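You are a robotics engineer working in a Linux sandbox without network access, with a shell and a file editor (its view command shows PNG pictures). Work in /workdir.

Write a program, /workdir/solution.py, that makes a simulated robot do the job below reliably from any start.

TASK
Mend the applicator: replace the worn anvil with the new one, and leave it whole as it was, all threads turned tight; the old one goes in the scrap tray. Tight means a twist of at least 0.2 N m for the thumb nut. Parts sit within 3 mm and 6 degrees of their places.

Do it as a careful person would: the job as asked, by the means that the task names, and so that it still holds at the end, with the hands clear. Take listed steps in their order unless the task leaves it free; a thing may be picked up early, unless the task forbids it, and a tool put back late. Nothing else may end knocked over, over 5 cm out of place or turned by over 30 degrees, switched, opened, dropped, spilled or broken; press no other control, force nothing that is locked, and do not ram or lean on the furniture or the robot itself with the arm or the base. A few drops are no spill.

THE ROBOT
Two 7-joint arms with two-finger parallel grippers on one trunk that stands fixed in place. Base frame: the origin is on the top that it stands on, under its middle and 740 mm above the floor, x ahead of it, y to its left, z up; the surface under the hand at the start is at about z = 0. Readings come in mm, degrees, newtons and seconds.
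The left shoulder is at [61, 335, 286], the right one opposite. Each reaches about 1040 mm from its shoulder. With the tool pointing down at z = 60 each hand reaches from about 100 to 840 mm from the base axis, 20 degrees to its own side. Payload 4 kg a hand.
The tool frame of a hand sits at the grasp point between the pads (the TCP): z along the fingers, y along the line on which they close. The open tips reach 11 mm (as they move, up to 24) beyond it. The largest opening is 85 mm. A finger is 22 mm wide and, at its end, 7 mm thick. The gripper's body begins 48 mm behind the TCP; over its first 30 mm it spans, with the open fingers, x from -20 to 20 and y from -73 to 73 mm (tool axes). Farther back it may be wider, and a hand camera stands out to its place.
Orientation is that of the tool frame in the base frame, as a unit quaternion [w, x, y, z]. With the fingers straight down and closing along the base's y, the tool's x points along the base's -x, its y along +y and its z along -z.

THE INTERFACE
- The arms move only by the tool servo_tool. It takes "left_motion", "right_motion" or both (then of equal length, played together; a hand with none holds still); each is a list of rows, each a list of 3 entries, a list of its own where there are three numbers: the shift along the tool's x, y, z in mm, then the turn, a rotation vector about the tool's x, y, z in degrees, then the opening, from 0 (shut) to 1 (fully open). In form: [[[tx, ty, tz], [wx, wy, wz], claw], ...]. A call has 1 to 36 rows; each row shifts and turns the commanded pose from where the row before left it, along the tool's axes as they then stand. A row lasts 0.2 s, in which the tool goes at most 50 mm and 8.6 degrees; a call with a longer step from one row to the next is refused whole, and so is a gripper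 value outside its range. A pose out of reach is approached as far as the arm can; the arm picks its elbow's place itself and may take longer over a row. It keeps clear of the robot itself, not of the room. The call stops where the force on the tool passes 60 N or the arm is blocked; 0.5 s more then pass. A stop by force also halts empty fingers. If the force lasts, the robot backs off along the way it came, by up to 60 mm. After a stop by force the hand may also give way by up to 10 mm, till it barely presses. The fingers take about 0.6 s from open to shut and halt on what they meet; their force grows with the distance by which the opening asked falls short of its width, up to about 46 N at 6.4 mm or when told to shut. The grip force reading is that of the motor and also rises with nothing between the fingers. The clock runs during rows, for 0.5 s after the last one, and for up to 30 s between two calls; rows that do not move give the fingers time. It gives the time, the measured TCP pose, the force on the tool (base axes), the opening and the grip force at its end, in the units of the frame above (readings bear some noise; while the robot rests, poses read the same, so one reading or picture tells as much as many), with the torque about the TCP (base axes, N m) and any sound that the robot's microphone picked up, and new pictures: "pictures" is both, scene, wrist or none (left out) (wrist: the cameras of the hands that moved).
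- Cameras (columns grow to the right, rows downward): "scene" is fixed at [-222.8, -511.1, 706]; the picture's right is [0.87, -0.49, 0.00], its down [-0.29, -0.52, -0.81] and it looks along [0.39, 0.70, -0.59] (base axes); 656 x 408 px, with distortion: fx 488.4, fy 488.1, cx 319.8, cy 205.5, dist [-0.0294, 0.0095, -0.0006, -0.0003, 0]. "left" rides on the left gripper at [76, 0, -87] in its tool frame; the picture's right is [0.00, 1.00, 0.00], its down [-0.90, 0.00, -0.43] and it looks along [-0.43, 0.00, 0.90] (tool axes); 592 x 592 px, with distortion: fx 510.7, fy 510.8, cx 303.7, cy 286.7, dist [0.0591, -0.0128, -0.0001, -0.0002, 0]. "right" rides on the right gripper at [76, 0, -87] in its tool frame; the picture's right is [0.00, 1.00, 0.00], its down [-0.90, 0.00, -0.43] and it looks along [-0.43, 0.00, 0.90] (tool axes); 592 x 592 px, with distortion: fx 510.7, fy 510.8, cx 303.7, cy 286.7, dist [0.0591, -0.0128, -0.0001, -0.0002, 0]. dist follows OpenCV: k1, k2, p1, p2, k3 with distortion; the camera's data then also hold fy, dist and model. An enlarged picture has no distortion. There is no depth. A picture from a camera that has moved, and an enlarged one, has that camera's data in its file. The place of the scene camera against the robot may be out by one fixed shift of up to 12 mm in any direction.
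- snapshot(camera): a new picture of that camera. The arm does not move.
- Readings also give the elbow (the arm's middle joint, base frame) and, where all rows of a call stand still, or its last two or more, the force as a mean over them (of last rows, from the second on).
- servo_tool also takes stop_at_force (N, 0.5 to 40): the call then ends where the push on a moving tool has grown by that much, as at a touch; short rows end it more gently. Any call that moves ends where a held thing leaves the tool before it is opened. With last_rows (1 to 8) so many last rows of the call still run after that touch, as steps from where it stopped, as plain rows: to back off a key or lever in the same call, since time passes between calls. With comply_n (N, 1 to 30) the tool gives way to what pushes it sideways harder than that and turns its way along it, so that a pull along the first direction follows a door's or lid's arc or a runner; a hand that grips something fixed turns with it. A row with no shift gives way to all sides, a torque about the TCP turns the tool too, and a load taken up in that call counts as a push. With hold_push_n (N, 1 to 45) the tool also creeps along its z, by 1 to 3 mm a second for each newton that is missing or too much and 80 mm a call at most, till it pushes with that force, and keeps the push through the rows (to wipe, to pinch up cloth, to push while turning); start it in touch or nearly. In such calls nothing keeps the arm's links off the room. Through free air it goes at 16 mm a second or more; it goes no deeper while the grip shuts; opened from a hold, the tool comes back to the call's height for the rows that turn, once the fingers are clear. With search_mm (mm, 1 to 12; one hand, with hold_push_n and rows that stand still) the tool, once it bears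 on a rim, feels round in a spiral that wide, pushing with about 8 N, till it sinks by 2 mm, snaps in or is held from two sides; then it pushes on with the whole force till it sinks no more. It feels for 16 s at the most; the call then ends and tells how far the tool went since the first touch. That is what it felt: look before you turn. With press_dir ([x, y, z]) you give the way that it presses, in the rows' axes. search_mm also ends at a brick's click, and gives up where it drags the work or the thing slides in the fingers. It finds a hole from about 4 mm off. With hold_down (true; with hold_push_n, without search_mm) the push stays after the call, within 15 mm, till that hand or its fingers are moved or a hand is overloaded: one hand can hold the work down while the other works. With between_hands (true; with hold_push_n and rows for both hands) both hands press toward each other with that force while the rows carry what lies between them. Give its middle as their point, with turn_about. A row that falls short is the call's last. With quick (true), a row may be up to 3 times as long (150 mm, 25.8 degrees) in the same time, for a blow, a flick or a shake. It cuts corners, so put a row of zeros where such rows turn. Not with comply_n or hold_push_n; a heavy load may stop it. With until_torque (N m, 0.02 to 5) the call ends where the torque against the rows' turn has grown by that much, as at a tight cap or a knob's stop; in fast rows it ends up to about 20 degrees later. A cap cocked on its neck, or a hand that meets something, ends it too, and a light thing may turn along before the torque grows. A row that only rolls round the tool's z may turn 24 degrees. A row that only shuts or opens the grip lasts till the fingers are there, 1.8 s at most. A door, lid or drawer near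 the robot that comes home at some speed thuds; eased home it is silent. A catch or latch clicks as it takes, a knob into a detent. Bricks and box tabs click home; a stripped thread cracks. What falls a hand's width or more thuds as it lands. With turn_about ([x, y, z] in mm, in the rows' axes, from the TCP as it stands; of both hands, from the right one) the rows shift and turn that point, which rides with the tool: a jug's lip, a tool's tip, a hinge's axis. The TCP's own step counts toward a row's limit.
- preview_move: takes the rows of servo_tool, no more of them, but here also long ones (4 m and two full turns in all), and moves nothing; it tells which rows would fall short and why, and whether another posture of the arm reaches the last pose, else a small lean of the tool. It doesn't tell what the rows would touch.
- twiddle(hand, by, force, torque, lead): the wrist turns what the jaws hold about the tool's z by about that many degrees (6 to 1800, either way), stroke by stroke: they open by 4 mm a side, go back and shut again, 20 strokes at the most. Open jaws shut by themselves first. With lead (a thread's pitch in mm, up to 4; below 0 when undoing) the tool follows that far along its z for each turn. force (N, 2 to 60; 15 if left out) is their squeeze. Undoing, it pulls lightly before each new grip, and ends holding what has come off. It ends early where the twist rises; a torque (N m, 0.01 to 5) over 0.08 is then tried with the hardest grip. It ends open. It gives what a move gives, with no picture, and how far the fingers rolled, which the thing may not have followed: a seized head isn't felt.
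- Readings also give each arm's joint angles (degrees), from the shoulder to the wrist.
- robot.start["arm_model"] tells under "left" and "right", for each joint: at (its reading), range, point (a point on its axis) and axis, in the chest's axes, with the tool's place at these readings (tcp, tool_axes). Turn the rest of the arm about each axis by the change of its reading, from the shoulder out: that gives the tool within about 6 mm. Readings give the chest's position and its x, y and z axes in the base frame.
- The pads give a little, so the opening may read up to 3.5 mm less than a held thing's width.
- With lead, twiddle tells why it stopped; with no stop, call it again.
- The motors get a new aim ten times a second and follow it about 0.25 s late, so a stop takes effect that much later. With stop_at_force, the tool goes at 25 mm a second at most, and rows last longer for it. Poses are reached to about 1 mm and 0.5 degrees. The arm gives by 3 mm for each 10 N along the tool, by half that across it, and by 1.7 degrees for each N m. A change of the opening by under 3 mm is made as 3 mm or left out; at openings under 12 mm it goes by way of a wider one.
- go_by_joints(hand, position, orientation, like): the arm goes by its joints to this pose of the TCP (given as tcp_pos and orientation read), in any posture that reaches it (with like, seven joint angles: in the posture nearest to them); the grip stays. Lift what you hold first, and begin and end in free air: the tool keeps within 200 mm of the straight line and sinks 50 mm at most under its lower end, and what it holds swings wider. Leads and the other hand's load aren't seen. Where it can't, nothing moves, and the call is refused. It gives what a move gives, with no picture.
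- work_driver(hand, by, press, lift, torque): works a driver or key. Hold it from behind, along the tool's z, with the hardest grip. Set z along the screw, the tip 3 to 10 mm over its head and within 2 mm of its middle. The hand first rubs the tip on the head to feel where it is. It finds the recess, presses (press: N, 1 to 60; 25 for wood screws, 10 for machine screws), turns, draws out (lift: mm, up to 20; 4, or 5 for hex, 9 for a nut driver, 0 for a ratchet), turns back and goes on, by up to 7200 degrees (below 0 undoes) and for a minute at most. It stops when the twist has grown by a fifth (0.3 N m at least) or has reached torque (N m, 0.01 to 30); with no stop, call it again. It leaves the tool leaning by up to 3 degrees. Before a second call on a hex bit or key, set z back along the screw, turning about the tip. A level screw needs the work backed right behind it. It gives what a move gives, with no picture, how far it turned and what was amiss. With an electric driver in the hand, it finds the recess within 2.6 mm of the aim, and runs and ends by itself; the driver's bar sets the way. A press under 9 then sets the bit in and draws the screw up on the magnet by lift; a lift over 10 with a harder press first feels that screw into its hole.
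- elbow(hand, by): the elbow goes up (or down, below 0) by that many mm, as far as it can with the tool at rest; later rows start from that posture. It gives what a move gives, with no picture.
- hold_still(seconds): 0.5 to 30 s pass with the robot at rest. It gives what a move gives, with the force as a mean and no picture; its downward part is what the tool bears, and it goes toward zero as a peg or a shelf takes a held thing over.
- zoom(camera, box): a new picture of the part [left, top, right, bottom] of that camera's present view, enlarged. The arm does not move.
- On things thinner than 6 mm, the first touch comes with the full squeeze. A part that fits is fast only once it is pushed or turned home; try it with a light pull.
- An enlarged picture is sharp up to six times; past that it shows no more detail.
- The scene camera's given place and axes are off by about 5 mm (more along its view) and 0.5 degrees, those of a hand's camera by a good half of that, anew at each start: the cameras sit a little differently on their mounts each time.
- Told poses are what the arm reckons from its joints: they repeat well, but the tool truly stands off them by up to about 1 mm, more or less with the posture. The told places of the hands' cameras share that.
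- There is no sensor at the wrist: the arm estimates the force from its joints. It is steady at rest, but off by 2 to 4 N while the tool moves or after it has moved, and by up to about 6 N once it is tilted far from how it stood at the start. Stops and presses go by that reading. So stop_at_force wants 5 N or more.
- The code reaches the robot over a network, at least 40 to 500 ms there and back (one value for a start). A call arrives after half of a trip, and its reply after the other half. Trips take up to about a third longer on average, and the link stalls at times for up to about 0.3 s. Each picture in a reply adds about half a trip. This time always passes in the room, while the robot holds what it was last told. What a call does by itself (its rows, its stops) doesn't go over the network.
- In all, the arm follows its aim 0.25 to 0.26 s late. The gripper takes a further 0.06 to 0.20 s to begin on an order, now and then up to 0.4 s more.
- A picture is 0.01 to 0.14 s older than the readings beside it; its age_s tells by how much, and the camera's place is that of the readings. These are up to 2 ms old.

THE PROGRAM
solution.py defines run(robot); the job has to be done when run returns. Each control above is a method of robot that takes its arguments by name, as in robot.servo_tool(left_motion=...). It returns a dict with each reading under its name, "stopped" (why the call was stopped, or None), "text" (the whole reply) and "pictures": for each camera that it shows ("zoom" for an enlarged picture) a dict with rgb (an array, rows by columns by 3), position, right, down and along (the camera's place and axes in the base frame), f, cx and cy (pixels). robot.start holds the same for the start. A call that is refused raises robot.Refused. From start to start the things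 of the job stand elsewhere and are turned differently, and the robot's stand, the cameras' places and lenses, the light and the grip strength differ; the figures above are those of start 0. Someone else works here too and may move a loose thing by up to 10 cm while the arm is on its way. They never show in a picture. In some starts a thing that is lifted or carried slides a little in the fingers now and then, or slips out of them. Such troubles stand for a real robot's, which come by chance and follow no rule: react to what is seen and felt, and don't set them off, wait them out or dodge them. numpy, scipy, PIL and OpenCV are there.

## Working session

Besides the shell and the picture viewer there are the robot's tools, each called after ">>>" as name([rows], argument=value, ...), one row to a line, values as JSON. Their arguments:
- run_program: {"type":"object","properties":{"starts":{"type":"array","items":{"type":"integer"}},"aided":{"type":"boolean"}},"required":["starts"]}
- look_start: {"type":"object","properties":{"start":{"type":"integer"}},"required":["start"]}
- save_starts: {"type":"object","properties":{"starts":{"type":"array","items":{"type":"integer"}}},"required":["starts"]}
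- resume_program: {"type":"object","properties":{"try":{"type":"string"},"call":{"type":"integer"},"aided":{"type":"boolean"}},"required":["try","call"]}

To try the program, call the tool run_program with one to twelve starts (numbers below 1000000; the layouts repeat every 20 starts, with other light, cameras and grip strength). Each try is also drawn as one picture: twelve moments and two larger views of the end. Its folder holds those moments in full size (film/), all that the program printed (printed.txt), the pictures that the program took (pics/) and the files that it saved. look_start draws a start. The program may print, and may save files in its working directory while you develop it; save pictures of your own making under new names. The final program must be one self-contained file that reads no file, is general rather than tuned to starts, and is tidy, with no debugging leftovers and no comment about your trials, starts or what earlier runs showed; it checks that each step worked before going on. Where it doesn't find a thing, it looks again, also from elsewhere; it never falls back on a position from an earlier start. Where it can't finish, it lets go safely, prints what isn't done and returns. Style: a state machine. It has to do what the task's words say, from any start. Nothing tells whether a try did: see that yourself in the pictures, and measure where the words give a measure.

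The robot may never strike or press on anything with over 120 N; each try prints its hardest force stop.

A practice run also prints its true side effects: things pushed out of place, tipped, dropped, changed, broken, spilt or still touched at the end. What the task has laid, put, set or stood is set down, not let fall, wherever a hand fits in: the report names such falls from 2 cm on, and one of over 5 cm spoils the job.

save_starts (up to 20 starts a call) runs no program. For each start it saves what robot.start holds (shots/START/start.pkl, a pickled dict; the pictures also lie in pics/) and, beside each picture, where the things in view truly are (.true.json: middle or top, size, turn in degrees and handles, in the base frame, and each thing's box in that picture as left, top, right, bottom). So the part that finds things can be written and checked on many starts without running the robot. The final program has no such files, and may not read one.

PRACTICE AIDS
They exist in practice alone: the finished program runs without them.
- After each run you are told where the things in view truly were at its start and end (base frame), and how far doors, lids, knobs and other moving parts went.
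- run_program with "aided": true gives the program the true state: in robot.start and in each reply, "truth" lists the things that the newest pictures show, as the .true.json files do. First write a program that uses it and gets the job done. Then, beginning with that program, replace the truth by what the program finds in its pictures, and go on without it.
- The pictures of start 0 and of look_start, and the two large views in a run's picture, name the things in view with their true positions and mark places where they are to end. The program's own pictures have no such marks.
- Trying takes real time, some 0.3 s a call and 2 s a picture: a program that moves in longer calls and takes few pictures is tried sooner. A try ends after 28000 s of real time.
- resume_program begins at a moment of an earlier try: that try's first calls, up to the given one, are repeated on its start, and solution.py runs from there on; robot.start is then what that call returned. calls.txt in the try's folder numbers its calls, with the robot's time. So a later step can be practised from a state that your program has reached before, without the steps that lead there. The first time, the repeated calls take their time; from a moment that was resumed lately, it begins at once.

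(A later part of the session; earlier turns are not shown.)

```bash
cd /workdir; cat src/00_head.py src/10_geometry.py src/20_pictures.py src/30_shapes.py
```

```text
import dataclasses
import functools
import itertools

import cv2
import numpy as np
from scipy.spatial.transform import Rotation
# ---------------------------------------------------------------- geometry

UP = np.array([0.0, 0.0, 1.0])


def rotation(axis, degrees):
    axis = np.eye(3)["xyz".index(axis)] if isinstance(axis, str) else unit(axis)
    return Rotation.from_rotvec(np.radians(degrees) * axis).as_matrix()


def unit(v):
    v = np.asarray(v, float)
    return v / np.maximum(np.linalg.norm(v, axis=-1, keepdims=True), 1e-9)


def angle_between(a, b):
    return float(np.degrees(np.arccos(np.clip(unit(a) @ unit(b), -1, 1))))


def heading(v):
    return float(np.degrees(np.arctan2(v[1], v[0])))


def wrapped(degrees, period=360.0):
    return (degrees + period / 2) % period - period / 2


class Pose:
    """A place and an orientation; a @ b is the pose b, given in the frame a."""

    def __init__(self, p=(0, 0, 0), R=np.eye(3)):
        self.p, self.R = np.array(p, float), np.array(R, float)

    def __matmul__(self, other):
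        return Pose(self.p + self.R @ other.p, self.R @ other.R)

    def inverse(self):
        return Pose(-self.R.T @ self.p, self.R.T)

    def points(self, local):
        return np.asarray(local, float) @ self.R.T + self.p

    def shifted(self, by):
        return Pose(self.p + by, self.R)

    def raised(self, by):
        return self.shifted(by * UP)

    def spun(self, degrees):
        """Turned about the vertical through its own origin."""
        return Pose(self.p, rotation("z", degrees) @ self.R)

    def rolled(self, degrees):
        """Turned about its own z."""
        return Pose(self.p, self.R @ rotation("z", degrees))

    def turn_to(self, other):
        """The rotation vector, in degrees and own axes, that leads to the other orientation."""
        return Rotation.from_matrix(self.R.T @ other.R).as_rotvec(degrees=True)

    def gap_to(self, other):
        return np.linalg.norm(other.p - self.p), np.linalg.norm(self.turn_to(other))


class Solid:
    """A convex body between two anticlockwise outlines, less its holes.

    `top` is the colour of its level faces and `side` that of the others. The edges of a body
    that is not `exact` are not measured: it only hides things and takes up room.
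    """

    def __init__(self, low, high, top, side=None, holes=(), exact=True):
        self.low, self.high = np.array(low, float), np.array(high, float)
        self.top, self.side, self.holes, self.exact = top, side or top, holes, exact
        self.round = len(self.low) > 12
        sides = unit(np.cross(np.roll(self.low, -1, 0) - self.low, self.high - self.low))
        cap = unit(np.cross(self.high[1] - self.high[0], self.high[2] - self.high[1]))
        base = unit(np.cross(self.low[2] - self.low[1], self.low[1] - self.low[0]))
        self.normals = np.vstack([sides, cap, base])
        self.offsets = np.sum(self.normals * np.vstack([self.low, self.high[0], self.low[0]]), 1)
        self.corners = np.vstack([self.low, self.high])
        self.middle = self.corners.mean(0)
        self.radius = np.linalg.norm(self.corners - self.middle, axis=1).max()

    def moved(self, pose):
        return Solid(pose.points(self.low), pose.points(self.high), self.top, self.side,
                     [hole.moved(pose) for hole in self.holes], self.exact)

    def distance(self, points):
        """How far each point is outside, at the least. Holes count as open at the top."""
        outside = np.max(points @ self.normals.T - self.offsets, 1)
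        for hole in self.holes:
            walls = np.delete(points @ hole.normals.T - hole.offsets, -2, 1)
            outside = np.maximum(outside, -walls.max(1))
        return outside

    def span(self, origin, rays):
        """Where unit rays enter and leave the full body, and through which faces."""
        slope = rays @ self.normals.T
        slope[np.abs(slope) < 1e-9] = 1e-9
        reach = (self.offsets - self.normals @ origin) / slope
        enter, leave = np.where(slope < 0, reach, -np.inf), np.where(slope > 0, reach, np.inf)
        return enter.max(1), leave.min(1), enter.argmax(1), leave.argmin(1)

    def hit(self, origin, rays):
        """The distance along each ray to the surface (inf for a miss) and the normal there."""
        near, far, face, _ = self.span(origin, rays)
        normal = self.normals[face]
        for hole in self.holes:
            enter, leave, _, wall = hole.span(origin, rays)
            inside = (enter <= near + 1e-3) & (near < leave)
            near = np.where(inside, leave, near)
            normal[inside] = -hole.normals[wall[inside]]
        return np.where((near < far - 1e-3) & (near > 0), near, np.inf), normal

    def edges(self, spacing):
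        """Rows of point, tangent and the normals of the two faces, along every edge."""
        rows, count = [], len(self.low)
        for k in range(count):
            after = (k + 1) % count
            creases = [(self.low[k], self.low[after], 0), (self.high[k], self.high[after], 0),
                       (self.low[k], self.high[k], self.round)]
            for a, b, smooth in creases:
                n = max(1, round(np.linalg.norm(b - a) / spacing))
                points = a + np.outer((np.arange(n) + 0.5) / n, b - a)
                rest = np.r_[unit(b - a), smooth * self.normals[k - 1], smooth * self.normals[k]]
                rows.append(np.hstack([points, np.tile(rest, (n, 1))]))
        return np.vstack(rows + [hole.edges(spacing) for hole in self.holes])

    def outline(self, spacing):
        """Points along the outer edges, corners included."""
        step = 2 if self.round else 1
        bare = Solid(self.low[::step], self.high[::step], self.top)
        return np.vstack([bare.corners, bare.edges(spacing)[:, :3]])


def rectangle(x, y, z):
    return [(x[0], y[0], z), (x[1], y[0], z), (x[1], y[1], z), (x[0], y[1], z)]


def about(half, middle=0.0):
    return middle - half, middle + half


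def box(x, y, z, top="any", **more):
    return Solid(rectangle(x, y, z[0]), rectangle(x, y, z[1]), top, **more)


def disc(radius, z, top="any", at=(0, 0), taper=0.0, **more):
    angles = np.linspace(0, 2 * np.pi, 28, endpoint=False)
    ring = np.c_[np.cos(angles), np.sin(angles)] * 1.003
    return Solid(*(np.c_[ring * r + at, np.full(len(ring), level)]
                   for r, level in zip((radius, radius - taper), z)), top, **more)


class Shape:
    """The solids of one rigid thing, in its own frame; the hand keeps `berth` mm from it."""

    def __init__(self, *solids, spacing=1.5, berth=6):
        self.solids, self.berth = solids, berth
        self.outline = np.vstack([s.outline(10) for s in solids])
        self.colours = {COLOUR[name] for s in solids for name in (s.top, s.side)}
        self.edges = np.vstack([s.edges(spacing) for s in solids if s.exact] + [np.zeros((0, 12))])
        self.corners = np.vstack([s.corners for s in solids])
        self.middle = (self.corners.min(0) + self.corners.max(0)) / 2
        self.radius = np.linalg.norm(self.corners - self.middle, axis=1).max()


class Body:
    """A shape at a pose in the base frame."""

    def __init__(self, shape, pose):
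        self.shape, self.pose = shape, pose

    @property
    def middle(self):
        return self.pose.points(self.shape.middle)


def trace(bodies, origin, rays):
    """For unit rays from one point: the distance, body, colour and normal of what each meets."""
    distance, which = np.full(len(rays), np.inf), np.full(len(rays), -1)
    colour, normal = np.full(len(rays), -1), np.zeros((len(rays), 3))
    for index, body in enumerate(bodies):
        start, local = body.pose.inverse().points(origin), rays @ body.pose.R
        for solid in body.shape.solids:
            toward = solid.middle - start
            near = np.flatnonzero(toward @ toward - (local @ toward) ** 2 < solid.radius ** 2)
            reach, facing = solid.hit(start, local[near])
            closer = reach < distance[near]
            near, facing = near[closer], facing[closer] @ body.pose.R.T
            distance[near], which[near], normal[near] = reach[closer], index, facing
            colour[near] = np.where(facing[:, 2] > 0.75, COLOUR[solid.top], COLOUR[solid.side])
    return distance, which, colour, normal
# ---------------------------------------------------------------- pictures

# Ranges of log(red / green), log(blue / green) and log brightness against the bench top.
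TINTS = {
    "any": [(-9, 9), (-9, 9), (-9, 9)],
    "bench": [(-0.27, -0.15), (0.12, 0.27), (-0.9, 0.6)],
    "steel": [(-0.03, 0.09), (-0.11, 0.03), (-0.7, 0.8)],
    "green": [(-1.3, -0.5), (-0.8, -0.22), (-1.6, 0.1)],
    "brass": [(0.15, 0.36), (-1.2, -0.62), (-1.3, 0.5)],
    "dark": [(-0.2, 0.18), (-0.2, 0.17), (-3, -0.75)],
    "red": [(0.9, 2.5), (-0.35, 0.3), (-2, 0.2)],
    "crate": [(0.9, 2.5), (-0.03, 0.3), (-2, 0.2)],
    "brown": [(0.25, 1.5), (-0.6, -0.22), (-2.2, -0.2)],
    "white": [(0.0, 0.1), (-0.11, 0.02), (0.35, 2)],
}
COLOUR = {name: index for index, name in enumerate(TINTS)}
TINT_RANGES = np.array(list(TINTS.values()), np.float32)
TINT_SLACK = np.array([0.05, 0.06, 0.15], np.float32)
BENCH_RGB = np.array([0.81, 1.01, 1.23], np.float32)


def tint_of(rgb):
    level = np.log(rgb + 0.06)
    return np.stack([level[..., 0] - level[..., 1], level[..., 2] - level[..., 1],
                     level.mean(-1)], -1)


def likeness(tint, colour):
    """From 0 to 1: how well the tints suit a colour, or each its own colour."""
    ranges = TINT_RANGES[colour]
    outside = np.maximum(0, np.maximum(ranges[..., 0] - tint, tint - ranges[..., 1]))
    return np.exp(-0.5 * np.sum((outside / TINT_SLACK) ** 2, -1))


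class Camera:
    """What is learnt of the hand camera: its error of place and the gain of its colours."""

    def __init__(self):
        self.error, self.gain = Pose(), np.full(3, 1 / 90, np.float32)

    def balance(self, views):
        """Sets the gain so that the blue bench top has its known colour."""
        rgb = np.vstack([view.raw[::4, ::4].reshape(-1, 3) for view in views])
        blue = (rgb[:, 2] > 1.2 * rgb[:, 0]) & (rgb[:, 2] > 1.05 * rgb[:, 1]) & (rgb[:, 1] > 40)
        if blue.mean() > 0.02:
            self.gain = BENCH_RGB / np.median(rgb[blue], 0)


class View:
    """One picture, free of distortion, with the bodies that were in the hand at the time."""

    def __init__(self, picture, camera, near_bodies=()):
        self.camera, self.near_bodies = camera, list(near_bodies)
        self.f, self.centre = picture["f"], np.array([picture["cx"], picture["cy"]])
        self.told = Pose(picture["position"], Rotation.from_matrix(
            np.c_[picture["right"], picture["down"], picture["along"]]).as_matrix())
        self.raw = cv2.GaussianBlur(picture["rgb"].astype(np.float32), (0, 0), 0.8)
        self.size = np.array(self.raw.shape[1::-1])

    @property
    def pose(self):
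        return self.told @ self.camera.error

    def project(self, points):
        local = self.pose.inverse().points(points)
        depth = np.maximum(local[..., 2:], 1.0)
        return self.f * local[..., :2] / depth + self.centre, depth[..., 0]

    def rays(self, pixels):
        flat = (np.asarray(pixels, float) - self.centre) / self.f
        return unit(np.concatenate([flat, np.ones_like(flat[..., :1])], -1)) @ self.pose.R.T

    def on_level(self, pixels, height):
        rays, eye = self.rays(pixels), self.pose.p
        return eye + rays * (height - eye[2]) / np.minimum(rays[..., 2:], -0.05)

    def shows(self, pixels, border=4):
        return np.all((pixels > border) & (pixels < self.size - 1 - border), -1)

    def colours(self, pixels):
        """The balanced colours at a two-dimensional array of pixels."""
        return cv2.remap(self.raw, pixels.astype(np.float32), None, cv2.INTER_LINEAR,
                         borderMode=cv2.BORDER_REPLICATE) * self.camera.gain


class Edges:
    """The visible edge points of a body in one view, and the picture's edges near each."""

    CANDIDATES = 4

    def __init__(self, view, body, others, reach_mm):
        self.view = view
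        rows, eye = body.shape.edges, view.pose.p
        points = body.pose.points(rows[:, :3])
        along, before, after = (rows[:, k:k + 3] @ body.pose.R.T for k in (3, 6, 9))
        pixels, depth = view.project(points)
        outline = np.sum(before * (points - eye), 1) * np.sum(after * (points - eye), 1) <= 0
        along = view.project(points + along)[0] - pixels
        keep = outline & view.shows(pixels) & (np.linalg.norm(along, axis=1) > 0.25 * view.f / depth)
        points, pixels, depth, along = points[keep], pixels[keep], depth[keep], unit(along[keep])
        across = along[:, ::-1] * [1, -1]
        scene = [body] + [b for b in [*others, *view.near_bodies] if b is not body]
        keep, sides = self._visible(scene, points, pixels, across)
        self.points, self.pixels, self.across = points[keep], pixels[keep], across[keep]
        self.count, self.scale = len(self.points), view.f / depth[keep]
        moved = view.project(self.points[:, None] + 0.1 * np.eye(3))[0] - self.pixels[:, None]
        self.gradient = np.sum(moved * self.across[:, None], 2) / 0.1
        self.offsets = self.strengths = np.zeros((0, self.CANDIDATES))
        if self.count:
            reach = int(np.clip(reach_mm * np.median(self.scale), 4, 70))
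            self._measure(along[keep], sides[:, keep], reach)

    def _visible(self, scene, points, pixels, across):
        """Which points part two unlike surfaces in plain sight, and the colours of those."""
        view, eye = self.view, self.view.pose.p
        rays = view.rays(np.vstack([pixels - 2 * across, pixels + 2 * across]))
        distance, which, colour, normal = (a.reshape(2, len(points), *a.shape[1:])
                                           for a in trace(scene, eye, rays))
        behind = np.minimum(distance, 1e4) - np.linalg.norm(points - eye, axis=1)
        slack = 1 + 6 * np.linalg.norm(points - eye, axis=1) / view.f
        own = (which == 0) & (np.abs(behind) < slack)
        unlike = ((colour[0] != colour[1]) | (np.sum(normal[0] * normal[1], 1) < 0.85)
                  | (behind.max(0) > 2 * slack))
        return own.any(0) & (behind.min(0) > -slack) & unlike, np.maximum(colour, 0)

    def _measure(self, along, sides, reach):
        """Finds the strongest steps of the right colours across each point."""
        steps = np.arange(-reach - 3, reach + 4)
        line = self.pixels[:, None] + steps[:, None] * self.across[:, None]
        spread = 0.4 * self.scale[:, None] * along
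        profile = np.mean([self.view.colours(line + k * spread[:, None]) for k in (-1, 0, 1)], 0)
        slope = np.linalg.norm(profile[:, 2:] - profile[:, :-2], axis=2)
        lower, middle, upper = slope[:, 1:-3], slope[:, 2:-2], slope[:, 3:-1]
        contrast = middle / (profile[:, 3:-3].mean(2) + 0.3)
        tint = tint_of(profile)
        suits = ((0.1 + 0.9 * likeness(tint[:, :-6], sides[0][:, None]))
                 * (0.1 + 0.9 * likeness(tint[:, 6:], sides[1][:, None])))
        peak = (middle >= lower) & (middle > upper) & self.view.shows(line[:, 3:-3])
        strength = peak * suits * contrast ** 2 / (contrast ** 2 + 0.09 ** 2)
        offset = steps[3:-3] + 0.5 * (upper - lower) / np.maximum(2 * middle - lower - upper, 1e-6)
        best = np.argsort(-strength, 1)[:, :self.CANDIDATES]
        self.strengths = np.take_along_axis(strength, best, 1)
        self.offsets = np.where(self.strengths > 0, np.take_along_axis(offset, best, 1), 0)

    def by_motion(self, frame):
        """Pixels of shift for each mm along, and each degree about, the axes of a frame."""
        turn = np.radians(np.cross(self.points - frame.p, self.gradient))
        return np.hstack([self.gradient @ frame.R, turn @ frame.R])


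def motion(values):
    return Pose(values[:3], Rotation.from_rotvec(values[3:], degrees=True).as_matrix())


def align(edges, slopes, so_far, search):
    """The change of parameters that lays the edges on the pictures', and the share that then fit.

    Parameters count in units of their expected spread; `so_far` is how far they have gone.
    """
    offsets, strengths = (np.vstack([getattr(e, name) for e in edges])
                          for name in ("offsets", "strengths"))
    grain = np.maximum(0.9, 0.22 * np.concatenate([e.scale for e in edges]))[:, None]

    def merit(guesses, blur, every=1):
        miss = (offsets[::every] - (guesses @ slopes[::every].T)[..., None]) / (blur * grain[::every])
        match = np.max(strengths[::every] * np.exp(-0.5 * miss ** 2), -1)
        return every * np.log(match + 0.1).sum(-1) - 4 * np.sum((guesses + so_far) ** 2, -1)

    def descend(guess, blurs):
        for blur in blurs:
            miss = (offsets - (slopes @ guess)[:, None]) / (blur * grain)
            match = strengths * np.exp(-0.5 * miss ** 2)
            mass = match.sum(1) + 1e-9
            weighted = slopes.T * mass / (mass + 0.1) / (2 * blur * grain[:, 0]) ** 2
            guess = np.linalg.solve(weighted @ slopes + np.eye(len(guess)),
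                                    weighted @ (np.sum(match * offsets, 1) / mass) - so_far)
        return guess

    fine = [2, 2, 1.5, 1.5, 1, 1, 1, 1]
    found = [descend(0 * so_far, fine)]
    if search:
        guesses = np.random.default_rng(0).normal(size=(1200, len(so_far))) - so_far
        ranks = np.argsort(-merit(guesses, 5, 1 + len(slopes) // 300))
        found += [descend(guess, [6, 5, 4, 4, 3, 3] + fine) for guess in guesses[ranks[:8]]]
    best = found[np.argmax(merit(np.array(found), 1))]
    miss = (offsets - (slopes @ best)[:, None]) / (1.5 * grain)
    return best, float(np.mean(np.max(strengths * np.exp(-0.5 * miss ** 2), 1)))


def fit(views, body, others, spread, axes=Pose()):
    """Moves the body till its edges suit the views; gives the share of them that do, 0 to 1.

    `spread` is how far it may be off, in mm along and degrees about the given axes.
    """
    spread, so_far, support = np.array(spread, float), np.zeros(6), 0.0
    widest = 1 + 2.5 * spread[:3].max() + 1.5 * np.radians(spread[3:].max()) * body.shape.radius
    for reach in (widest, min(widest, 3), 1.5):
        frame = Pose(body.middle, axes.R)
        edges = [Edges(view, body, others, reach) for view in views]
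        if sum(e.count for e in edges) < 20:
            return 0.0
        slopes = np.vstack([e.by_motion(frame) for e in edges]) * spread
        found, support = align(edges, slopes, so_far, search=reach == widest)
        body.pose = frame @ motion(found * spread) @ frame.inverse() @ body.pose
        so_far += found
    return support


def agreement(views, body, others):
    """From 0 to 1: how well the worst suited of the body's colours shows where it should."""
    scores, area = {}, 0
    for view in views:
        corners = view.project(body.pose.points(body.shape.corners))[0].clip(0, view.size - 1)
        grid = np.stack(np.meshgrid(*np.linspace(corners.min(0), corners.max(0), 70).T), -1)
        scene = [body] + [b for b in [*others, *view.near_bodies] if b is not body]
        _, which, colour, _ = trace(scene, view.pose.p, view.rays(grid.reshape(-1, 2)))
        tint = tint_of(view.colours(grid)).reshape(-1, 3)
        area += np.sum(which == 0)
        for c in body.shape.colours - {COLOUR["any"]}:
            scores.setdefault(c, []).extend(likeness(tint[(which == 0) & (colour == c)], c))
    return min((np.mean(values) for values in scores.values() if len(values) > 40 + 0.05 * area), default=0.0)


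def calibrate(views, body, finger_views):
    """Finds the camera's error of place, from the fingers and from a body on the bench that is
    seen from several sides. Gives the share of edges that then fit."""
    camera, seen = views[0].camera, [Body(body.shape, body.pose) for _ in views]
    camera.error = Pose()
    for view, trial in zip(views, seen):
        fit([view], trial, [], (4, 4, 4, 0.2, 0.2, 2))
    # From each side, the body seems to stand off its true place by the camera's error.
    slopes = np.vstack([np.c_[np.eye(3, 2), -view.told.R] for view in views])
    x, y, *shift = np.linalg.lstsq(slopes, np.concatenate([b.pose.p for b in seen]), rcond=None)[0]
    camera.error = Pose(shift)
    body.pose = Pose((x, y, 0), rotation("z", heading(sum(b.pose.R[:, 0] for b in seen))))
    spread, so_far = np.array([2, 2, 2, 0.4, 0.4, 0.4, 3, 3, 1, 0.02, 0.02, 1]), np.zeros(12)
    for reach in (4, 2.5, 1.5):
        frame = Pose(body.middle)
        edges = [Edges(view, body, [], reach) for view in views]
        slopes = [np.hstack([-e.by_motion(e.view.pose), e.by_motion(frame)]) for e in edges]
        for view in finger_views:
            edges.append(Edges(view, view.near_bodies[0], [], reach))
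            slopes.append(np.pad(-edges[-1].by_motion(view.pose), ((0, 0), (0, 6))))
        found, support = align(edges, np.vstack(slopes) * spread, so_far, search=reach > 3)
        camera.error = camera.error @ motion((found * spread)[:6])
        body.pose = frame @ motion((found * spread)[6:]) @ frame.inverse() @ body.pose
        so_far += found
    return support
# ---------------------------------------------------------------- shapes, in mm

def plate_shape(thickness, window, top, side):
    z = (0, thickness)
    eyes = [disc(13.1, z, top, (0, y), side=side, holes=[disc(4.5, z, at=(0, y))]) for y in (-54, 54)]
    return Shape(box(about(16), about(47.1), z, top, side=side, holes=[box(*map(about, window), z)]), *eyes)


def anvil_shape(top, side, band):
    post = about(6.75)
    roof = Solid(rectangle(post, post, 35.6), rectangle(about(5.85), about(2), 43), top, side)
    return Shape(box(about(8), about(12), (0, 11.3), side),
                 box(post, post, (11.3, 31.3), side),
                 box(about(6.95), about(6.95), (31.3, 35.6), band), roof, spacing=1)


def tip_reach(opening):
    """How far the finger tips stand beyond the tool's origin."""
    return 24.3 - 13.3 * (max(opening - 10, 0) / 75) ** 2.3


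@functools.cache
def fingers_shape(opening):
    """The fingers as the hand camera sees them."""
    tip, solids = tip_reach(opening) - 4.45, []
    for side in (-1, 1):
        def out(inner, outer):
            return sorted((side * (opening / 2 + inner), side * (opening / 2 + outer)))
        pad = (tip - 33.7, tip)
        solids += [box(about(11), out(0, 1.5), pad, "dark"), box(about(11), out(1.5, 6.5), pad),
                   box(about(8), out(6.5, 16), (tip - 38, tip - 1), "dark", exact=False),
                   Solid(rectangle(about(18), out(-4, 55), tip - 80),
                         rectangle(about(13), out(3, 23), tip - 35), "dark", exact=False)]
    return Shape(*solids, spacing=1)


@functools.cache
def hand_points(opening):
    """Points all over the fingers, gripper, camera and wrist, for finding room."""
    tip, half = tip_reach(opening), opening / 2
    solids = [Solid(rectangle(about(13), about(max(66, half + 31)), -68),
                    rectangle(about(13), about(half + 32), tip - 49), "any"),
              box(about(20), about(half + 22), (-80, tip - 42)), disc(38, (-135, -76)),
              box((40, 100), about(48), (-120, -72)), disc(48, (-340, -135))]
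    for side in (-1, 1):
        solids += [box(about(11), sorted((side * half, side * (half + 7))), (tip - 38, tip)),
                   box(about(9), sorted((side * half, side * (half + 16))), (tip - 38, tip - 6))]
    return np.vstack([solid.outline(10 if solid.radius < 60 else 25) for solid in solids])


FRAME = Shape(
    box(about(54.7), about(79.6), (8, 24.1), "green"),
    box((-38.1, -5.9), about(70.1), (24.1, 40), "steel", side="any",
        holes=[box(about(9.4, -22), about(13.4), (28, 40))]),
    box((6.6, 49.2), about(24.3), (24.1, 98.2), "green", holes=[box(about(12.7, 27.9), about(15.7), (40, 98.2))]),
    *(disc(3.8, (40, 71.2), "steel", (-22, y), side="any") for y in (-54, 54)),
    *(disc(3.85, (24.1, 24.8), "steel", (x, y), side="any") for x in (-46.1, 46.1) for y in (-70.2, 70.2)),
    box((15, 40.3), (-48.6, -24.3), (48, 72.5), "dark", exact=False),
    box(about(8, 28), (-68, -48.6), (52, 68), exact=False))
NEST = Shape(
    box(about(82), about(114), (0, 8), "steel", side="any", exact=False),
    *(box(sorted((i * a, i * 64)), sorted((j * b, j * 89)), (8, 20), exact=False)
      for i in (-1, 1) for j in (-1, 1) for a, b in ((56, 48), (24, 81))))
KEEPER = plate_shape(10, (8, 8.5), "dark", "dark")
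GUIDE = plate_shape(8, (9.75, 11.5), "brass", "any")
NEW_ANVIL = anvil_shape("steel", "any", "green")
WORN_ANVIL = anvil_shape("brown", "brown", "red")
BORE = [disc(4.3, (0, 21.4))]
NUT = Shape(disc(7.4, (0, 9.7), "brass", holes=BORE), disc(12.8, (9.7, 20.55), "dark", holes=BORE),
            disc(12.8, (20.55, 21.4), "dark", taper=0.5, holes=BORE), spacing=1)
RAM = Shape(
    box(about(10), about(13), (3.5, 54), "steel", side="any"),
    Solid(rectangle(about(8), about(11), 0), rectangle(about(10), about(13), 3.5), "any", exact=False),
    box((-58, 16), about(15), (54, 63), "steel", side="any"),
    box((-54, -46), about(8.4), (29.6, 54), "dark", exact=False),
    disc(18, (64.4, 72.8), "brass", (-12, 0)),
    disc(8.9, (72.8, 92), "steel", (-12, 0), side="any"))
WELL = [box(about(47), about(62), (6, 40))]
TRAY = Shape(box(about(50), about(65), (0, 40), "crate", holes=WELL),
             box(about(61), about(76), (34, 35.5), "crate", holes=WELL), spacing=3)
LEAFLET = Shape(Solid(rectangle((0, 193), about(210), 0), rectangle((140, 150), about(210), 265),
                      "any", exact=False), berth=15)
TRUNK = Body(Shape(
    disc(47, (0, 70), exact=False), box((-100, 71), about(27.5), (86, 105), exact=False),
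    Solid(rectangle(about(22), about(22), 115), rectangle(about(22, -200), about(22), 700), "any", exact=False),
    *(disc(50, (0, 400), at=(60, y), exact=False) for y in (-330, 330)), berth=3), Pose())

# Where each part sits in the frame, whose x runs from the anvil to the tower.
SEATS = {"anvil": Pose((-22, 0, 28)), "keeper": Pose((-22, 0, 40)), "guide": Pose((-22, 0, 50)),
         "far nut": Pose((-22, 54, 58)), "near nut": Pose((-22, -54, 58)), "ram": Pose((28, 0, 46))}
APPLICATOR = Shape(*FRAME.solids, *(
    solid.moved(SEATS[seat]) for seat, shape in
    (("keeper", KEEPER), ("guide", GUIDE), ("far nut", NUT), ("near nut", NUT), ("ram", RAM))
    for solid in shape.solids), spacing=2)
```

```bash
cd /workdir; cat src/40_search.py src/50_arm.py
```

```text
# ---------------------------------------------------------------- searching the bench

CELL = 3.0
GRID_CORNER, GRID_SIZE = np.array([-240.0, -540.0]), np.array([310, 390])


def cells_of(points):
    """The row and column of the map of the bench under each point."""
    index = np.clip(np.round((points[..., :2] - GRID_CORNER) / CELL), 0, GRID_SIZE - 1).astype(int)
    return index[..., 0], index[..., 1]


class Ground:
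    """Where the bench top has been seen bare, and its outline."""

    def __init__(self, views):
        rows, columns = np.indices(GRID_SIZE)
        points = np.stack([rows * CELL + GRID_CORNER[0], columns * CELL + GRID_CORNER[1], 0 * rows], -1)
        bare = np.zeros(GRID_SIZE, np.uint8)
        for view in views:
            pixels = view.project(points)[0]
            bare |= view.shows(pixels) & (likeness(tint_of(view.colours(pixels)), COLOUR["bench"]) > 0.3)
        bare = cv2.morphologyEx(bare, cv2.MORPH_OPEN, np.ones((5, 5)))
        self.bare = cv2.morphologyEx(bare, cv2.MORPH_CLOSE, np.ones((5, 5))) > 0
        self.bench = np.zeros(GRID_SIZE, np.uint8)
        if bare.any():
            cv2.fillConvexPoly(self.bench, cv2.convexHull(cv2.findNonZero(bare)), 1)
        self.bench = cv2.erode(self.bench, np.ones((7, 7)))


class Evidence:
    """A coarse copy of a view: how far each cell speaks for a colour and against what is known."""

    def __init__(self, view, shape, known, ground):
        self.view, self.shape = view, shape
        depth = view.project(view.on_level(view.size / 2, shape.middle[2]))[1]
        self.step = max(1.5, shape.radius / 20 * view.f / depth)
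        count = (view.size / self.step).astype(int)
        grid = np.stack(np.meshgrid(*map(np.arange, count)), -1) * self.step
        tint, rays = tint_of(view.colours(grid)), view.rays(grid)
        distance, which, colour = (a.reshape(count[::-1]) for a in
                                   trace([*known, *view.near_bodies], view.pose.p, rays.reshape(-1, 3))[:3])
        self.height = np.where(which < 0, 0, view.pose.p[2] + np.minimum(distance, 1e4) * rays[..., 2])
        counts = np.where(which < 0, ground.bench[cells_of(view.on_level(grid, 0))] > 0, self.height < 105)
        expected = likeness(tint, np.where(which < 0, COLOUR["bench"], colour))
        expected = cv2.dilate(expected * (which >= 0), np.ones((3, 3))).clip(expected)
        self.odds = {}
        for c in shape.colours:
            suits = 0.7 if c == COLOUR["any"] else likeness(tint, c)
            self.odds[c] = (counts * np.log((suits + 0.1) / (expected + 0.1))).astype(np.float32)

    def blobs(self, count=4):
        """The cells round which most of the shape's colours lie unexplained."""
        mass = np.max([odds for c, odds in self.odds.items() if c != COLOUR["any"]], 0).clip(0)
        mass = cv2.GaussianBlur(mass, (0, 0), 7)
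        peaks = np.argwhere((mass >= cv2.dilate(mass, np.ones((15, 15)))) & (mass > 0.08))
        return sorted(peaks[:, ::-1], key=lambda cell: -mass[cell[1], cell[0]])[:count]

    def scores(self, pose, reach):
        """The odds for the shape at this pose, summed, for each shift of its image by up to so
        many cells; and the number of cells that it covers."""
        view, half = self.view, 24
        centre = view.project(pose.points(self.shape.middle))[0] / self.step
        window = np.stack(np.meshgrid(*[np.arange(-half, half + 1)] * 2), -1)
        rays = view.rays((centre + window.reshape(-1, 2)) * self.step)
        colour = trace([Body(self.shape, pose)], view.pose.p, rays)[2].reshape(window.shape[:2])
        shift, size = np.c_[np.eye(2), half + reach - centre], (2 * (half + reach) + 1,) * 2
        return sum(cv2.matchTemplate(cv2.warpAffine(odds, shift, size), np.float32(colour == c), cv2.TM_CCORR)
                   for c, odds in self.odds.items()), max(1, np.sum(colour >= 0))

    def match(self, cell, turns, reach=16):
        """The mean odds and the pose of the best way to lay the shape near a cell."""
        found = []
        for turn in turns:
            level = self.height[cell[1], cell[0]] - np.min((self.shape.corners - self.shape.middle) @ turn[2])
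            place = self.view.on_level(cell * self.step, level)
            pose = Pose(place - turn @ self.shape.middle, turn)
            scores, area = self.scores(pose, reach)
            _, top, _, shift = cv2.minMaxLoc(scores)
            moved = self.view.on_level((cell + shift - reach) * self.step, level) - place
            found.append((top, top / area, pose.shifted(moved)))
        return max(found, key=lambda entry: entry[0])[1:]


def spins_of(tilts, period):
    """These orientations, turned all round the vertical, of a shape with such a period."""
    return [rotation("z", spin) @ tilt for tilt in tilts
            for spin in range(0, period if tilt[2, 2] ** 2 > 0.99 else 360, 12)]


def candidates(views, shape, rests, period, known, ground):
    """Likely poses of a shape that rests on something level, as (odds, pose, view), the best first."""
    found = []
    for view in views:
        evidence = Evidence(view, shape, known, ground)
        for cell, rest in itertools.product(evidence.blobs(), rests):
            found.append((*evidence.match(cell, spins_of([rest.R], period)), view))
    return sorted(found, key=lambda entry: -entry[0])


class Lattice:
    """Places round a point where the middle of a shape may be, judged by several views at once."""

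    REACH = 45

    def __init__(self, views, shape, near, known, ground):
        self.shape, self.near, self.step = shape, near, shape.radius / 10
        across = np.arange(-self.REACH, self.REACH + 1, 2) * self.step / 2
        grid = np.meshgrid(near[0] + across, near[1] + across, np.arange(2, 125, self.step))
        self.places = np.stack(grid, -1).reshape(-1, 3)
        sky = near * [1, 1, 0] + 1e5 * UP
        self.floor = np.maximum(0, 1e5 - trace([b for b in known if b is not TRUNK], sky,
                                               unit(self.places * [1, 1, 0] - sky))[0])
        self.evidence, self.shifts = [Evidence(view, shape, known, ground) for view in views], []
        for e in self.evidence:
            shift = np.round((e.view.project(self.places)[0] - e.view.project(near)[0]) / e.step)
            self.shifts.append(np.clip(shift + self.REACH, 0, 2 * self.REACH).astype(int))

    def likely_poses(self, turns, count, resting):
        """The best few unlike poses with these orientations; if `resting`, on what is under them."""
        found, best = [], []
        for turn in turns:
            pose = Pose(self.near - turn @ self.shape.middle, turn)
            total = sum(e.scores(pose, self.REACH)[0][shift[:, 1], shift[:, 0]]
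                        for e, shift in zip(self.evidence, self.shifts))
            bottom = np.min((self.shape.corners - self.shape.middle) @ turn[2])
            gap = resting * (self.places[:, 2] + bottom - self.floor)
            k = np.argmax(np.where(np.abs(gap) < 0.6 * self.step, total, -np.inf))
            found.append((total[k], pose.shifted(self.places[k] - self.near).raised(-gap[k])))
        for _, pose in sorted(found, key=lambda entry: -entry[0]):
            if len(best) < count and all(pose.gap_to(other)[1] > 25 for other in best):
                best.append(pose)
        return best


def find_leaflet(views):
    """The leaning leaflet, from the white margin of its board against the bench; or None."""
    across, up = np.linspace(-200, 200, 21), np.linspace(0.04, 0.8, 12)
    slope = np.array([140, 0, 265])
    sides = [[slope * t + (0, side * y, 0) for t in up for side in (-1, 1)] for y in (205, 222)]
    inside = np.vstack([[slope * 0.02 + (0, y, 0) for y in across], sides[0]])
    outside = np.vstack([[(-10, y, 0) for y in across], sides[1]])
    points, sign = np.vstack([inside, outside]), np.repeat([1, -1], [len(inside), len(outside)])
    maps = []
    for view in views:
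        grid = np.stack(np.meshgrid(*(np.arange(0, n, 2) for n in view.size)), -1)
        tint = tint_of(view.colours(grid))
        hidden = trace([TRUNK, *view.near_bodies], view.pose.p, view.rays(grid.reshape(-1, 2)))[1] >= 0
        white = likeness(tint, COLOUR["white"]) - likeness(tint, COLOUR["bench"])
        maps.append(np.where(hidden.reshape(white.shape), 0, white).astype(np.float32))

    def merit(guesses, blur):
        turned = Rotation.from_euler("z", guesses[:, 2:], degrees=True).as_matrix()
        placed = points @ turned.transpose(0, 2, 1) + (guesses * [1, 1, 0])[:, None]
        total = np.zeros(len(guesses))
        for view, white in zip(views, maps):
            pixels = view.project(placed)[0]
            value = cv2.remap(cv2.GaussianBlur(white, (0, 0), blur), np.float32(pixels / 2), None,
                              cv2.INTER_LINEAR)
            total += np.sum(value * sign * view.shows(pixels), 1)
        return total

    random = np.random.default_rng(0)
    guesses = random.uniform([150, -300, -60], [620, 600, 60], (30000, 3))
    for blur in (5, 3, 2, 1.5, 1):
        best = guesses[np.argsort(-merit(guesses, blur))[:150]]
        guesses = np.repeat(best, 30, 0) + random.normal(size=(4500, 3)) * [2, 6, 0.8] * blur
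    if merit(best[:1], 1)[0] < 15:
        return None
    return Body(LEAFLET, Pose(best[0] * [1, 1, 0], rotation("z", best[0, 2])))
# ---------------------------------------------------------------- the arm

SHOULDER = np.array([60.0, -330.0, 286.0])
DOWN = np.diag([-1.0, 1.0, -1.0])
WIDEST = 85.0


class Setback(Exception):
    """A step did not work out; the message says what was seen or felt."""


def downward(place, yaw):
    """The tool pointing down; at yaw 0 its camera is on the -x side."""
    return Pose(place, rotation("z", yaw) @ DOWN)


def wrist_of(pose):
    """The wrist's place, seen from the shoulder."""
    return pose.points([0, 0, -310]) - SHOULDER


def lean_of(pose):
    return angle_between(-UP, pose.R[:, 2])


def relaxed_yaw(pose):
    """The yaw at which the wrist is not wound either way."""
    return heading(wrist_of(pose)) - 180


def coordinates(pose):
    """Place, tilt and yaw of the tool, the yaw counted the way that the wrist can wind."""
    tilt = unit(np.cross(-UP, pose.R[:, 2])) * lean_of(pose)
    level = Rotation.from_rotvec(-tilt, degrees=True).as_matrix() @ pose.R @ DOWN
    relaxed = relaxed_yaw(pose)
    return np.r_[pose.p, tilt[:2], relaxed + wrapped(heading(level[:, 0]) - relaxed)]


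def glide(poses, step=45.0, turn=8.0):
    """Poses at even steps from the first of these through all the others."""
    steps = [poses[0]]
    for a, b in itertools.pairwise(map(coordinates, poses)):
        count = 1 + int(max(np.linalg.norm((b - a)[:3]) / step, np.linalg.norm((b - a)[3:]) / turn))
        for c in np.linspace(a, b, count + 1)[1:]:
            tilt = Rotation.from_rotvec([c[3], c[4], 0], degrees=True).as_matrix()
            steps.append(Pose(c[:3], tilt @ downward(c[:3], c[5]).R))
    return steps


def rows_through(poses, opening):
    return [[a.inverse().points(b.p).tolist(), a.turn_to(b).tolist(), opening / WIDEST]
            for a, b in itertools.pairwise(poses)]


def pose_in(reading, hand="right"):
    w, x, y, z = reading[hand + "_orientation"]
    return Pose(reading[hand + "_tcp_pos"], Rotation.from_quat([x, y, z, w]).as_matrix())


class Arm:
    """The right arm with its gripper and camera. `aim` is the pose that it was last sent to."""

    def __init__(self, robot):
        self.robot, self.reading = robot, robot.start
        self.aim, self.opening = pose_in(robot.start), WIDEST
        self.camera, self.lens = Camera(), robot.start["pictures"]["right"]
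        self.mounts = [self.aim.inverse() @ View(self.lens, self.camera).told]

    @property
    def mount(self):
        turns = Rotation.from_matrix([m.R for m in self.mounts])
        return Pose(np.mean([m.p for m in self.mounts], 0), turns.mean().as_matrix())

    @property
    def width(self):
        return self.reading["right_gripper_width"]

    def reaches(self, poses):
        """Whether the arm can go through these poses from where it stands."""
        rows = rows_through(glide([self.aim, *poses], 400, 45), self.opening)
        try:
            return "every row is in reach" in self.robot.preview_move(right_motion=rows)["text"]
        except self.robot.Refused:
            return False

    def send(self, rows, **stops):
        """Plays rows; gives the reason if they were stopped."""
        for first in range(0, len(rows), 36):
            self.reading = self.robot.servo_tool(right_motion=rows[first:first + 36], **stops)
            if self.reading["stopped"]:
                self.aim = pose_in(self.reading)
                return self.reading["stopped"]
            for shift, turn, _ in rows[first:first + 36]:
                self.aim = self.aim @ motion(np.r_[shift, turn])
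        distance, angle = self.aim.gap_to(pose_in(self.reading))
        if distance > 6 or angle > 4:
            self.aim = pose_in(self.reading)
            return f"the tool fell short by {distance:.0f} mm and {angle:.0f} degrees"
        return None

    def move(self, *poses, step=45.0):
        """Goes through the poses, in what should be free air."""
        stopped = self.send(rows_through(glide([self.aim, *poses, poses[-1]], step), self.opening))
        if stopped:
            raise Setback(stopped)

    def feel(self, pose, force, slack=2.0):
        """Goes slowly toward the pose till it bears on something; gives the mm that are left.

        The force reading may stop it in free air, so a stop counts only within `slack` of the
        pose, or where a second try gets no farther.
        """
        left = np.linalg.norm(pose.p - self.aim.p)
        for _ in range(6):
            stopped = self.send(rows_through(glide([self.aim, pose], 5), self.opening), stop_at_force=force)
            if stopped and "force" not in stopped and "fell short" not in stopped:
                raise Setback(stopped)
            before, left = left, np.linalg.norm(pose.p - pose_in(self.reading).p)
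            if left < slack or left > before - 0.7:
                break
        return left

    def wind(self, pose, opening):
        """Sets the jaws, then rolls the upright tool to the pose, which is near its axis.
        Gives the degrees that it turned."""
        self.opening, before = opening, coordinates(self.aim)[5]
        turn = float(coordinates(pose)[5] - before)
        count = int(abs(turn) / 13) + 1
        rows = rows_through([self.aim, self.aim, pose.rolled(turn)], opening)
        stopped = self.send(rows + [[[0, 0, 0], [0, 0, -turn / count], opening / WIDEST]] * count)
        if stopped and "left the tool" not in stopped:
            raise Setback(stopped)
        return abs(coordinates(self.aim)[5] - before)

    def twists_along(self, turn, count=8):
        """Rolls in small steps; gives the torque about the vertical, read at rest after each."""
        twists = []
        for _ in range(count):
            self.move(self.aim.spun(turn / count))
            twists.append(self.reading["right_wrist_torque"][2])
        return twists

    def lift_elbow(self):
        """Brings the elbow back up if it has drifted to the side, where it might meet the room."""
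        across = unit(np.cross(UP, wrist_of(self.aim)))
        if abs((self.reading["right_elbow"] - SHOULDER) @ across) > 110:
            self.reading = self.robot.elbow(hand="right", by=300)

    def grip(self, opening):
        self.opening = opening
        self.send(rows_through([self.aim, self.aim], opening))

    def look(self, point=None, half=None):
        """A picture of all that the camera sees, or of so many mm round a point."""
        size = self.lens["rgb"].shape[0] - 1
        middle, reach = np.full(2, size / 2), size / 2
        if point is not None:
            local = (self.aim @ self.mount @ self.camera.error).inverse().points(point)
            reach = np.clip(self.lens["f"] * half / local[2], size / 11, reach)
            middle = self.lens["f"] * local[:2] / local[2] + (self.lens["cx"], self.lens["cy"])
        middle = np.clip(middle, reach, size - reach)
        part = [int(v) for v in (*(middle - reach), *(middle + reach))]
        view = View(self.robot.zoom(camera="right", box=part)["pictures"]["zoom"], self.camera)
        self.mounts.append(pose_in(self.reading).inverse() @ view.told)
        self.aim = view.told @ self.mount.inverse()
        view.near_bodies = [Body(fingers_shape(round(self.width)), self.aim)]
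        return view

    def look_at_fingers(self):
        self.grip(26)
        view = self.look(self.aim.p, 33)
        self.grip(WIDEST)
        return view

    def stow_other_arm(self):
        """Swings the left arm out to its own side, clear of the work."""
        start = pose_in(self.robot.start, "left")
        rise = rows_through(glide([start, start.raised(120)]), WIDEST)
        stopped = self.robot.servo_tool(left_motion=rise)["stopped"]
        x, y, z, w = Rotation.from_matrix(downward((0, 0, 0), 30).R).as_quat().tolist()
        stopped = stopped or self.robot.go_by_joints(
            hand="left", position=[60, 850, 395], orientation=[w, x, y, z],
            like=[-90, 30, 0, 50, 0, 100, -120])["stopped"]
        if stopped:
            raise Setback(f"the left arm did not get out of the way: {stopped}")
```

```bash
cd /workdir; cat src/60_planning.py
```

```text
# ---------------------------------------------------------------- parts, grasps and room

PITCH = 1.25
THREAD = 7.9  # how far a nut rises before it comes off
STEEPEST = 62  # the most that the tool may lean
HOVER = Pose((0, 0, -45))
YARD = np.array([370.0, -170.0])  # where the arm has most room to put things down


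@dataclasses.dataclass
class Kind:
    """How one sort of part is handled. Grasps are poses of the tool in the part's frame."""

    shape: Shape
    width: float  # where the pads hold it
    opening: float  # of the jaws on their way in
    period: int  # degrees after which it looks the same
    mouth: float  # height in the frame at which it comes free of its seat
    rests: list  # how it can lie on the bench: first as it is parked, last the farthest from that
    grasps: list  # those that have room at its seat
    pinches: list  # those for picking it up wherever it has fallen

    def tilts(self):
        """Orientations all round, apart from the spin, in which it may lean on something."""
        tilts = [rest.R for rest in self.rests]
        for pitch in np.arange(20, 180 if len(tilts) > 1 else 91, 23):
            count = int(np.ceil(self.period / 25 * np.sin(np.radians(pitch))))
            tilts += [rotation("y", pitch) @ rotation("z", self.period * k / count) for k in range(count)]
        return tilts

    def turning_grasps(self, rest):
        """The pinches that can turn it from this rest to one nearer to the parked one."""
        better = self.rests[:self.rests.index(rest)]
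        return [grasp for grasp in self.pinches if better and lean_of(rest @ grasp) < 50
                and any(lean_of(other @ grasp) < 50 for other in better)]


def rests_of(shape, *tilts):
    turns = [rotation(axis, degrees) for axis, degrees in tilts]
    return [Pose(-np.min(shape.corners @ turn[2]) * UP, turn) for turn in turns]


def grasps_at(points, distances, yaws, leans=(0,)):
    """Grasps that aim at a point of the part, with the tool's origin some distance short of it."""
    return [Pose(point, rotation("z", yaw) @ rotation("y", lean)) @ downward(distance * UP, 0)
            for distance, point, yaw, lean in itertools.product(distances, points, yaws, leans)]


def anvil_kind(shape):
    grasps = [grasp for lean in (0, 15, 22, 30) for yaw, sign in ((0, -1), (180, 1))
              for grasp in grasps_at([(0, 0, 29)], [16], [yaw], [sign * lean])]
    return Kind(shape, 13.8, 30, 180, 40, rests_of(shape, ("y", 0), ("y", 92.5), ("x", 101.5)), grasps,
                grasps_at([(0, 0, 26)], (18, 22, 26), (0, 90), range(-150, 151, 15)))


def plate_kind(shape):
    return Kind(shape, 32, 39, 180, 71.2, [Pose()], grasps_at([(0, -41, 4)], [21.7], [-90]),
                grasps_at([(0, y, 4) for y in (0, -20, 20, -41, 41)], (21.7, 25), [-90], range(-30, 31, 15)))


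NUT_KIND = Kind(NUT, 25.6, 33, 15, 71.2, rests_of(NUT, ("y", 0), ("y", 90), ("y", 180)),
                grasps_at([(0, 0, 15)], [18], (-150, -180, -120, -210)),
                grasps_at([(0, 0, 15)], (18, 21), (0, 180), range(-180, 180, 15)))
RAM_KIND = Kind(RAM, 17.8, 38, 360, 98.2, rests_of(RAM, ("y", -31), ("x", 85), ("x", -85), ("y", 84)),
                grasps_at([(-12, 0, 85)], [13], (-90, -270)),
                grasps_at([(-12, 0, 85)], [19], range(0, 360, 15), range(-90, 91, 15)))
KINDS = {"worn anvil": anvil_kind(WORN_ANVIL), "new anvil": anvil_kind(NEW_ANVIL),
         "keeper": plate_kind(KEEPER), "guide": plate_kind(GUIDE),
         "far nut": NUT_KIND, "near nut": NUT_KIND, "ram": RAM_KIND}


class Part(Body):
    """A part of the applicator. `where` is "seat", "bench", "hand" or "tray"; a part on its seat
    is `home` once it is known to be fully down, and tight if it is a nut."""

    def __init__(self, name, pose, where):
        self.name, self.kind, self.where, self.home = name, KINDS[name], where, where == "seat"
        self.seat, self.grasp = SEATS["anvil" if "anvil" in name else name], None
        super().__init__(self.kind.shape, pose)

    def alike(self, pose):
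        """The poses that look the same as this one."""
        return [pose.rolled(turn) for turn in range(0, 360, self.kind.period)]

    def stands(self):
        """Whether it rests on the bench as a parked part does."""
        rest = self.kind.rests[0]
        return angle_between(self.pose.R[2], rest.R[2]) < 5 and abs(self.pose.p[2] - rest.p[2]) < 3


def winding_of(tool):
    return abs(coordinates(tool)[5] - relaxed_yaw(tool))


def in_easy_reach(tool, winding=158, spare=0.0):
    """Whether the arm is not folded, stretched or swung out, nor its wrist bent or wound too far."""
    wrist = wrist_of(tool)
    return (np.hypot(*wrist[:2]) > 268 + 2 * max(spare, 0) and np.linalg.norm(wrist) < 715 - 8 * spare
            and 2 + spare < heading(wrist) < 120 and lean_of(tool) < STEEPEST and winding_of(tool) < winding)


class Room:
    """The free space among some bodies, above the bench."""

    def __init__(self, bodies):
        self.solids = [solid.moved(body.pose) for body in bodies for solid in body.shape.solids]
        self.berths = np.array([body.shape.berth for body in bodies for _ in body.shape.solids])
        self.limits = np.inf
        self.bounds = np.array([(s.corners.min(0), s.corners.max(0)) for s in self.solids])

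    def allow(self, points):
        """Makes do with less distance from whatever is already that near to these points."""
        self.limits = np.array([solid.distance(points).min() - 1 for solid in self.solids])

    def clears(self, poses, points, spare=0.0):
        """Whether points that ride with the tool keep their distance at each of its poses."""
        berths = np.minimum(np.maximum(self.berths + spare, 1), self.limits)
        for pose in poses:
            placed = pose.points(points)
            gaps = np.maximum(self.bounds[:, 0] - placed.max(0), placed.min(0) - self.bounds[:, 1])
            if placed[:, 2].min() < 0 or any(self.solids[k].distance(placed).min() < berths[k]
                                             for k in np.flatnonzero(gaps.max(1) < berths)):
                return False
        return True

    def admits(self, tool, opening, spare=0.0, winding=158):
        """Whether the open hand can come down to this pose, the last part along its fingers."""
        path = [tool @ Pose(HOVER.p * share) for share in (0, 0.33, 0.67, 1)]
        return in_easy_reach(tool, winding, spare) and self.clears(
            path + [path[-1].raised(rise) for rise in (25, 50)], hand_points(opening), spare)

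    def footprints(self):
        """The cells of the map that have something on them or over them."""
        taken = np.zeros(GRID_SIZE, np.uint8)
        for solid in self.solids:
            cv2.fillConvexPoly(taken, cv2.convexHull(np.int32(cells_of(solid.corners)[::-1]).T.copy()), 1)
        return taken > 0


def parking_places(part, rest, free, shunned):
    """Poses on the free cells of the map, the best first: near the yard, with room round them,
    and apart from the shunned bodies, to which the hand has yet to go."""
    slack = cv2.distanceTransform(np.uint8(free), cv2.DIST_L2, 5) * CELL
    spots = np.argwhere(slack[::5, ::5] > 15) * 5 * CELL + GRID_CORNER
    places = []
    for yaw in range(-180, 180, 15):
        turned = Pose(R=rotation("z", yaw)) @ rest
        turned = turned.shifted(-turned.points(part.shape.middle) * [1, 1, 0])
        outline = turned.points(part.shape.outline)
        points = spots[:, None] + outline[::3, :2]
        room = slack[cells_of(points)].min(1)
        cost = np.linalg.norm(spots - YARD, axis=1) + 0.4 * abs(yaw) + 8 * np.maximum(0, 35 - room)
        for body in shunned:
            gap = np.linalg.norm(points - body.middle[:2], axis=2).min(1) - body.shape.radius
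            cost += 10 * np.maximum(0, 20 + outline[:, 2].max() / 2 - gap)
        places += [(cost[k], turned, spots[k]) for k in np.flatnonzero(room >= 10)]
    return (turned.shifted([*spot, 0]) for _, turned, spot in sorted(places, key=lambda place: place[0]))


def tray_places(tray):
    """Poses of an anvil on the tray's floor, those nearest to its middle first."""
    spots = sorted(itertools.product((0, -10, 10, -20, 20), (0, -12, 12, -24, 24, -35, 35)),
                   key=np.linalg.norm)
    return [tray.pose @ Pose((*spot, 6), rotation("z", yaw)) for spot in spots for yaw in range(0, 360, 15)]
```

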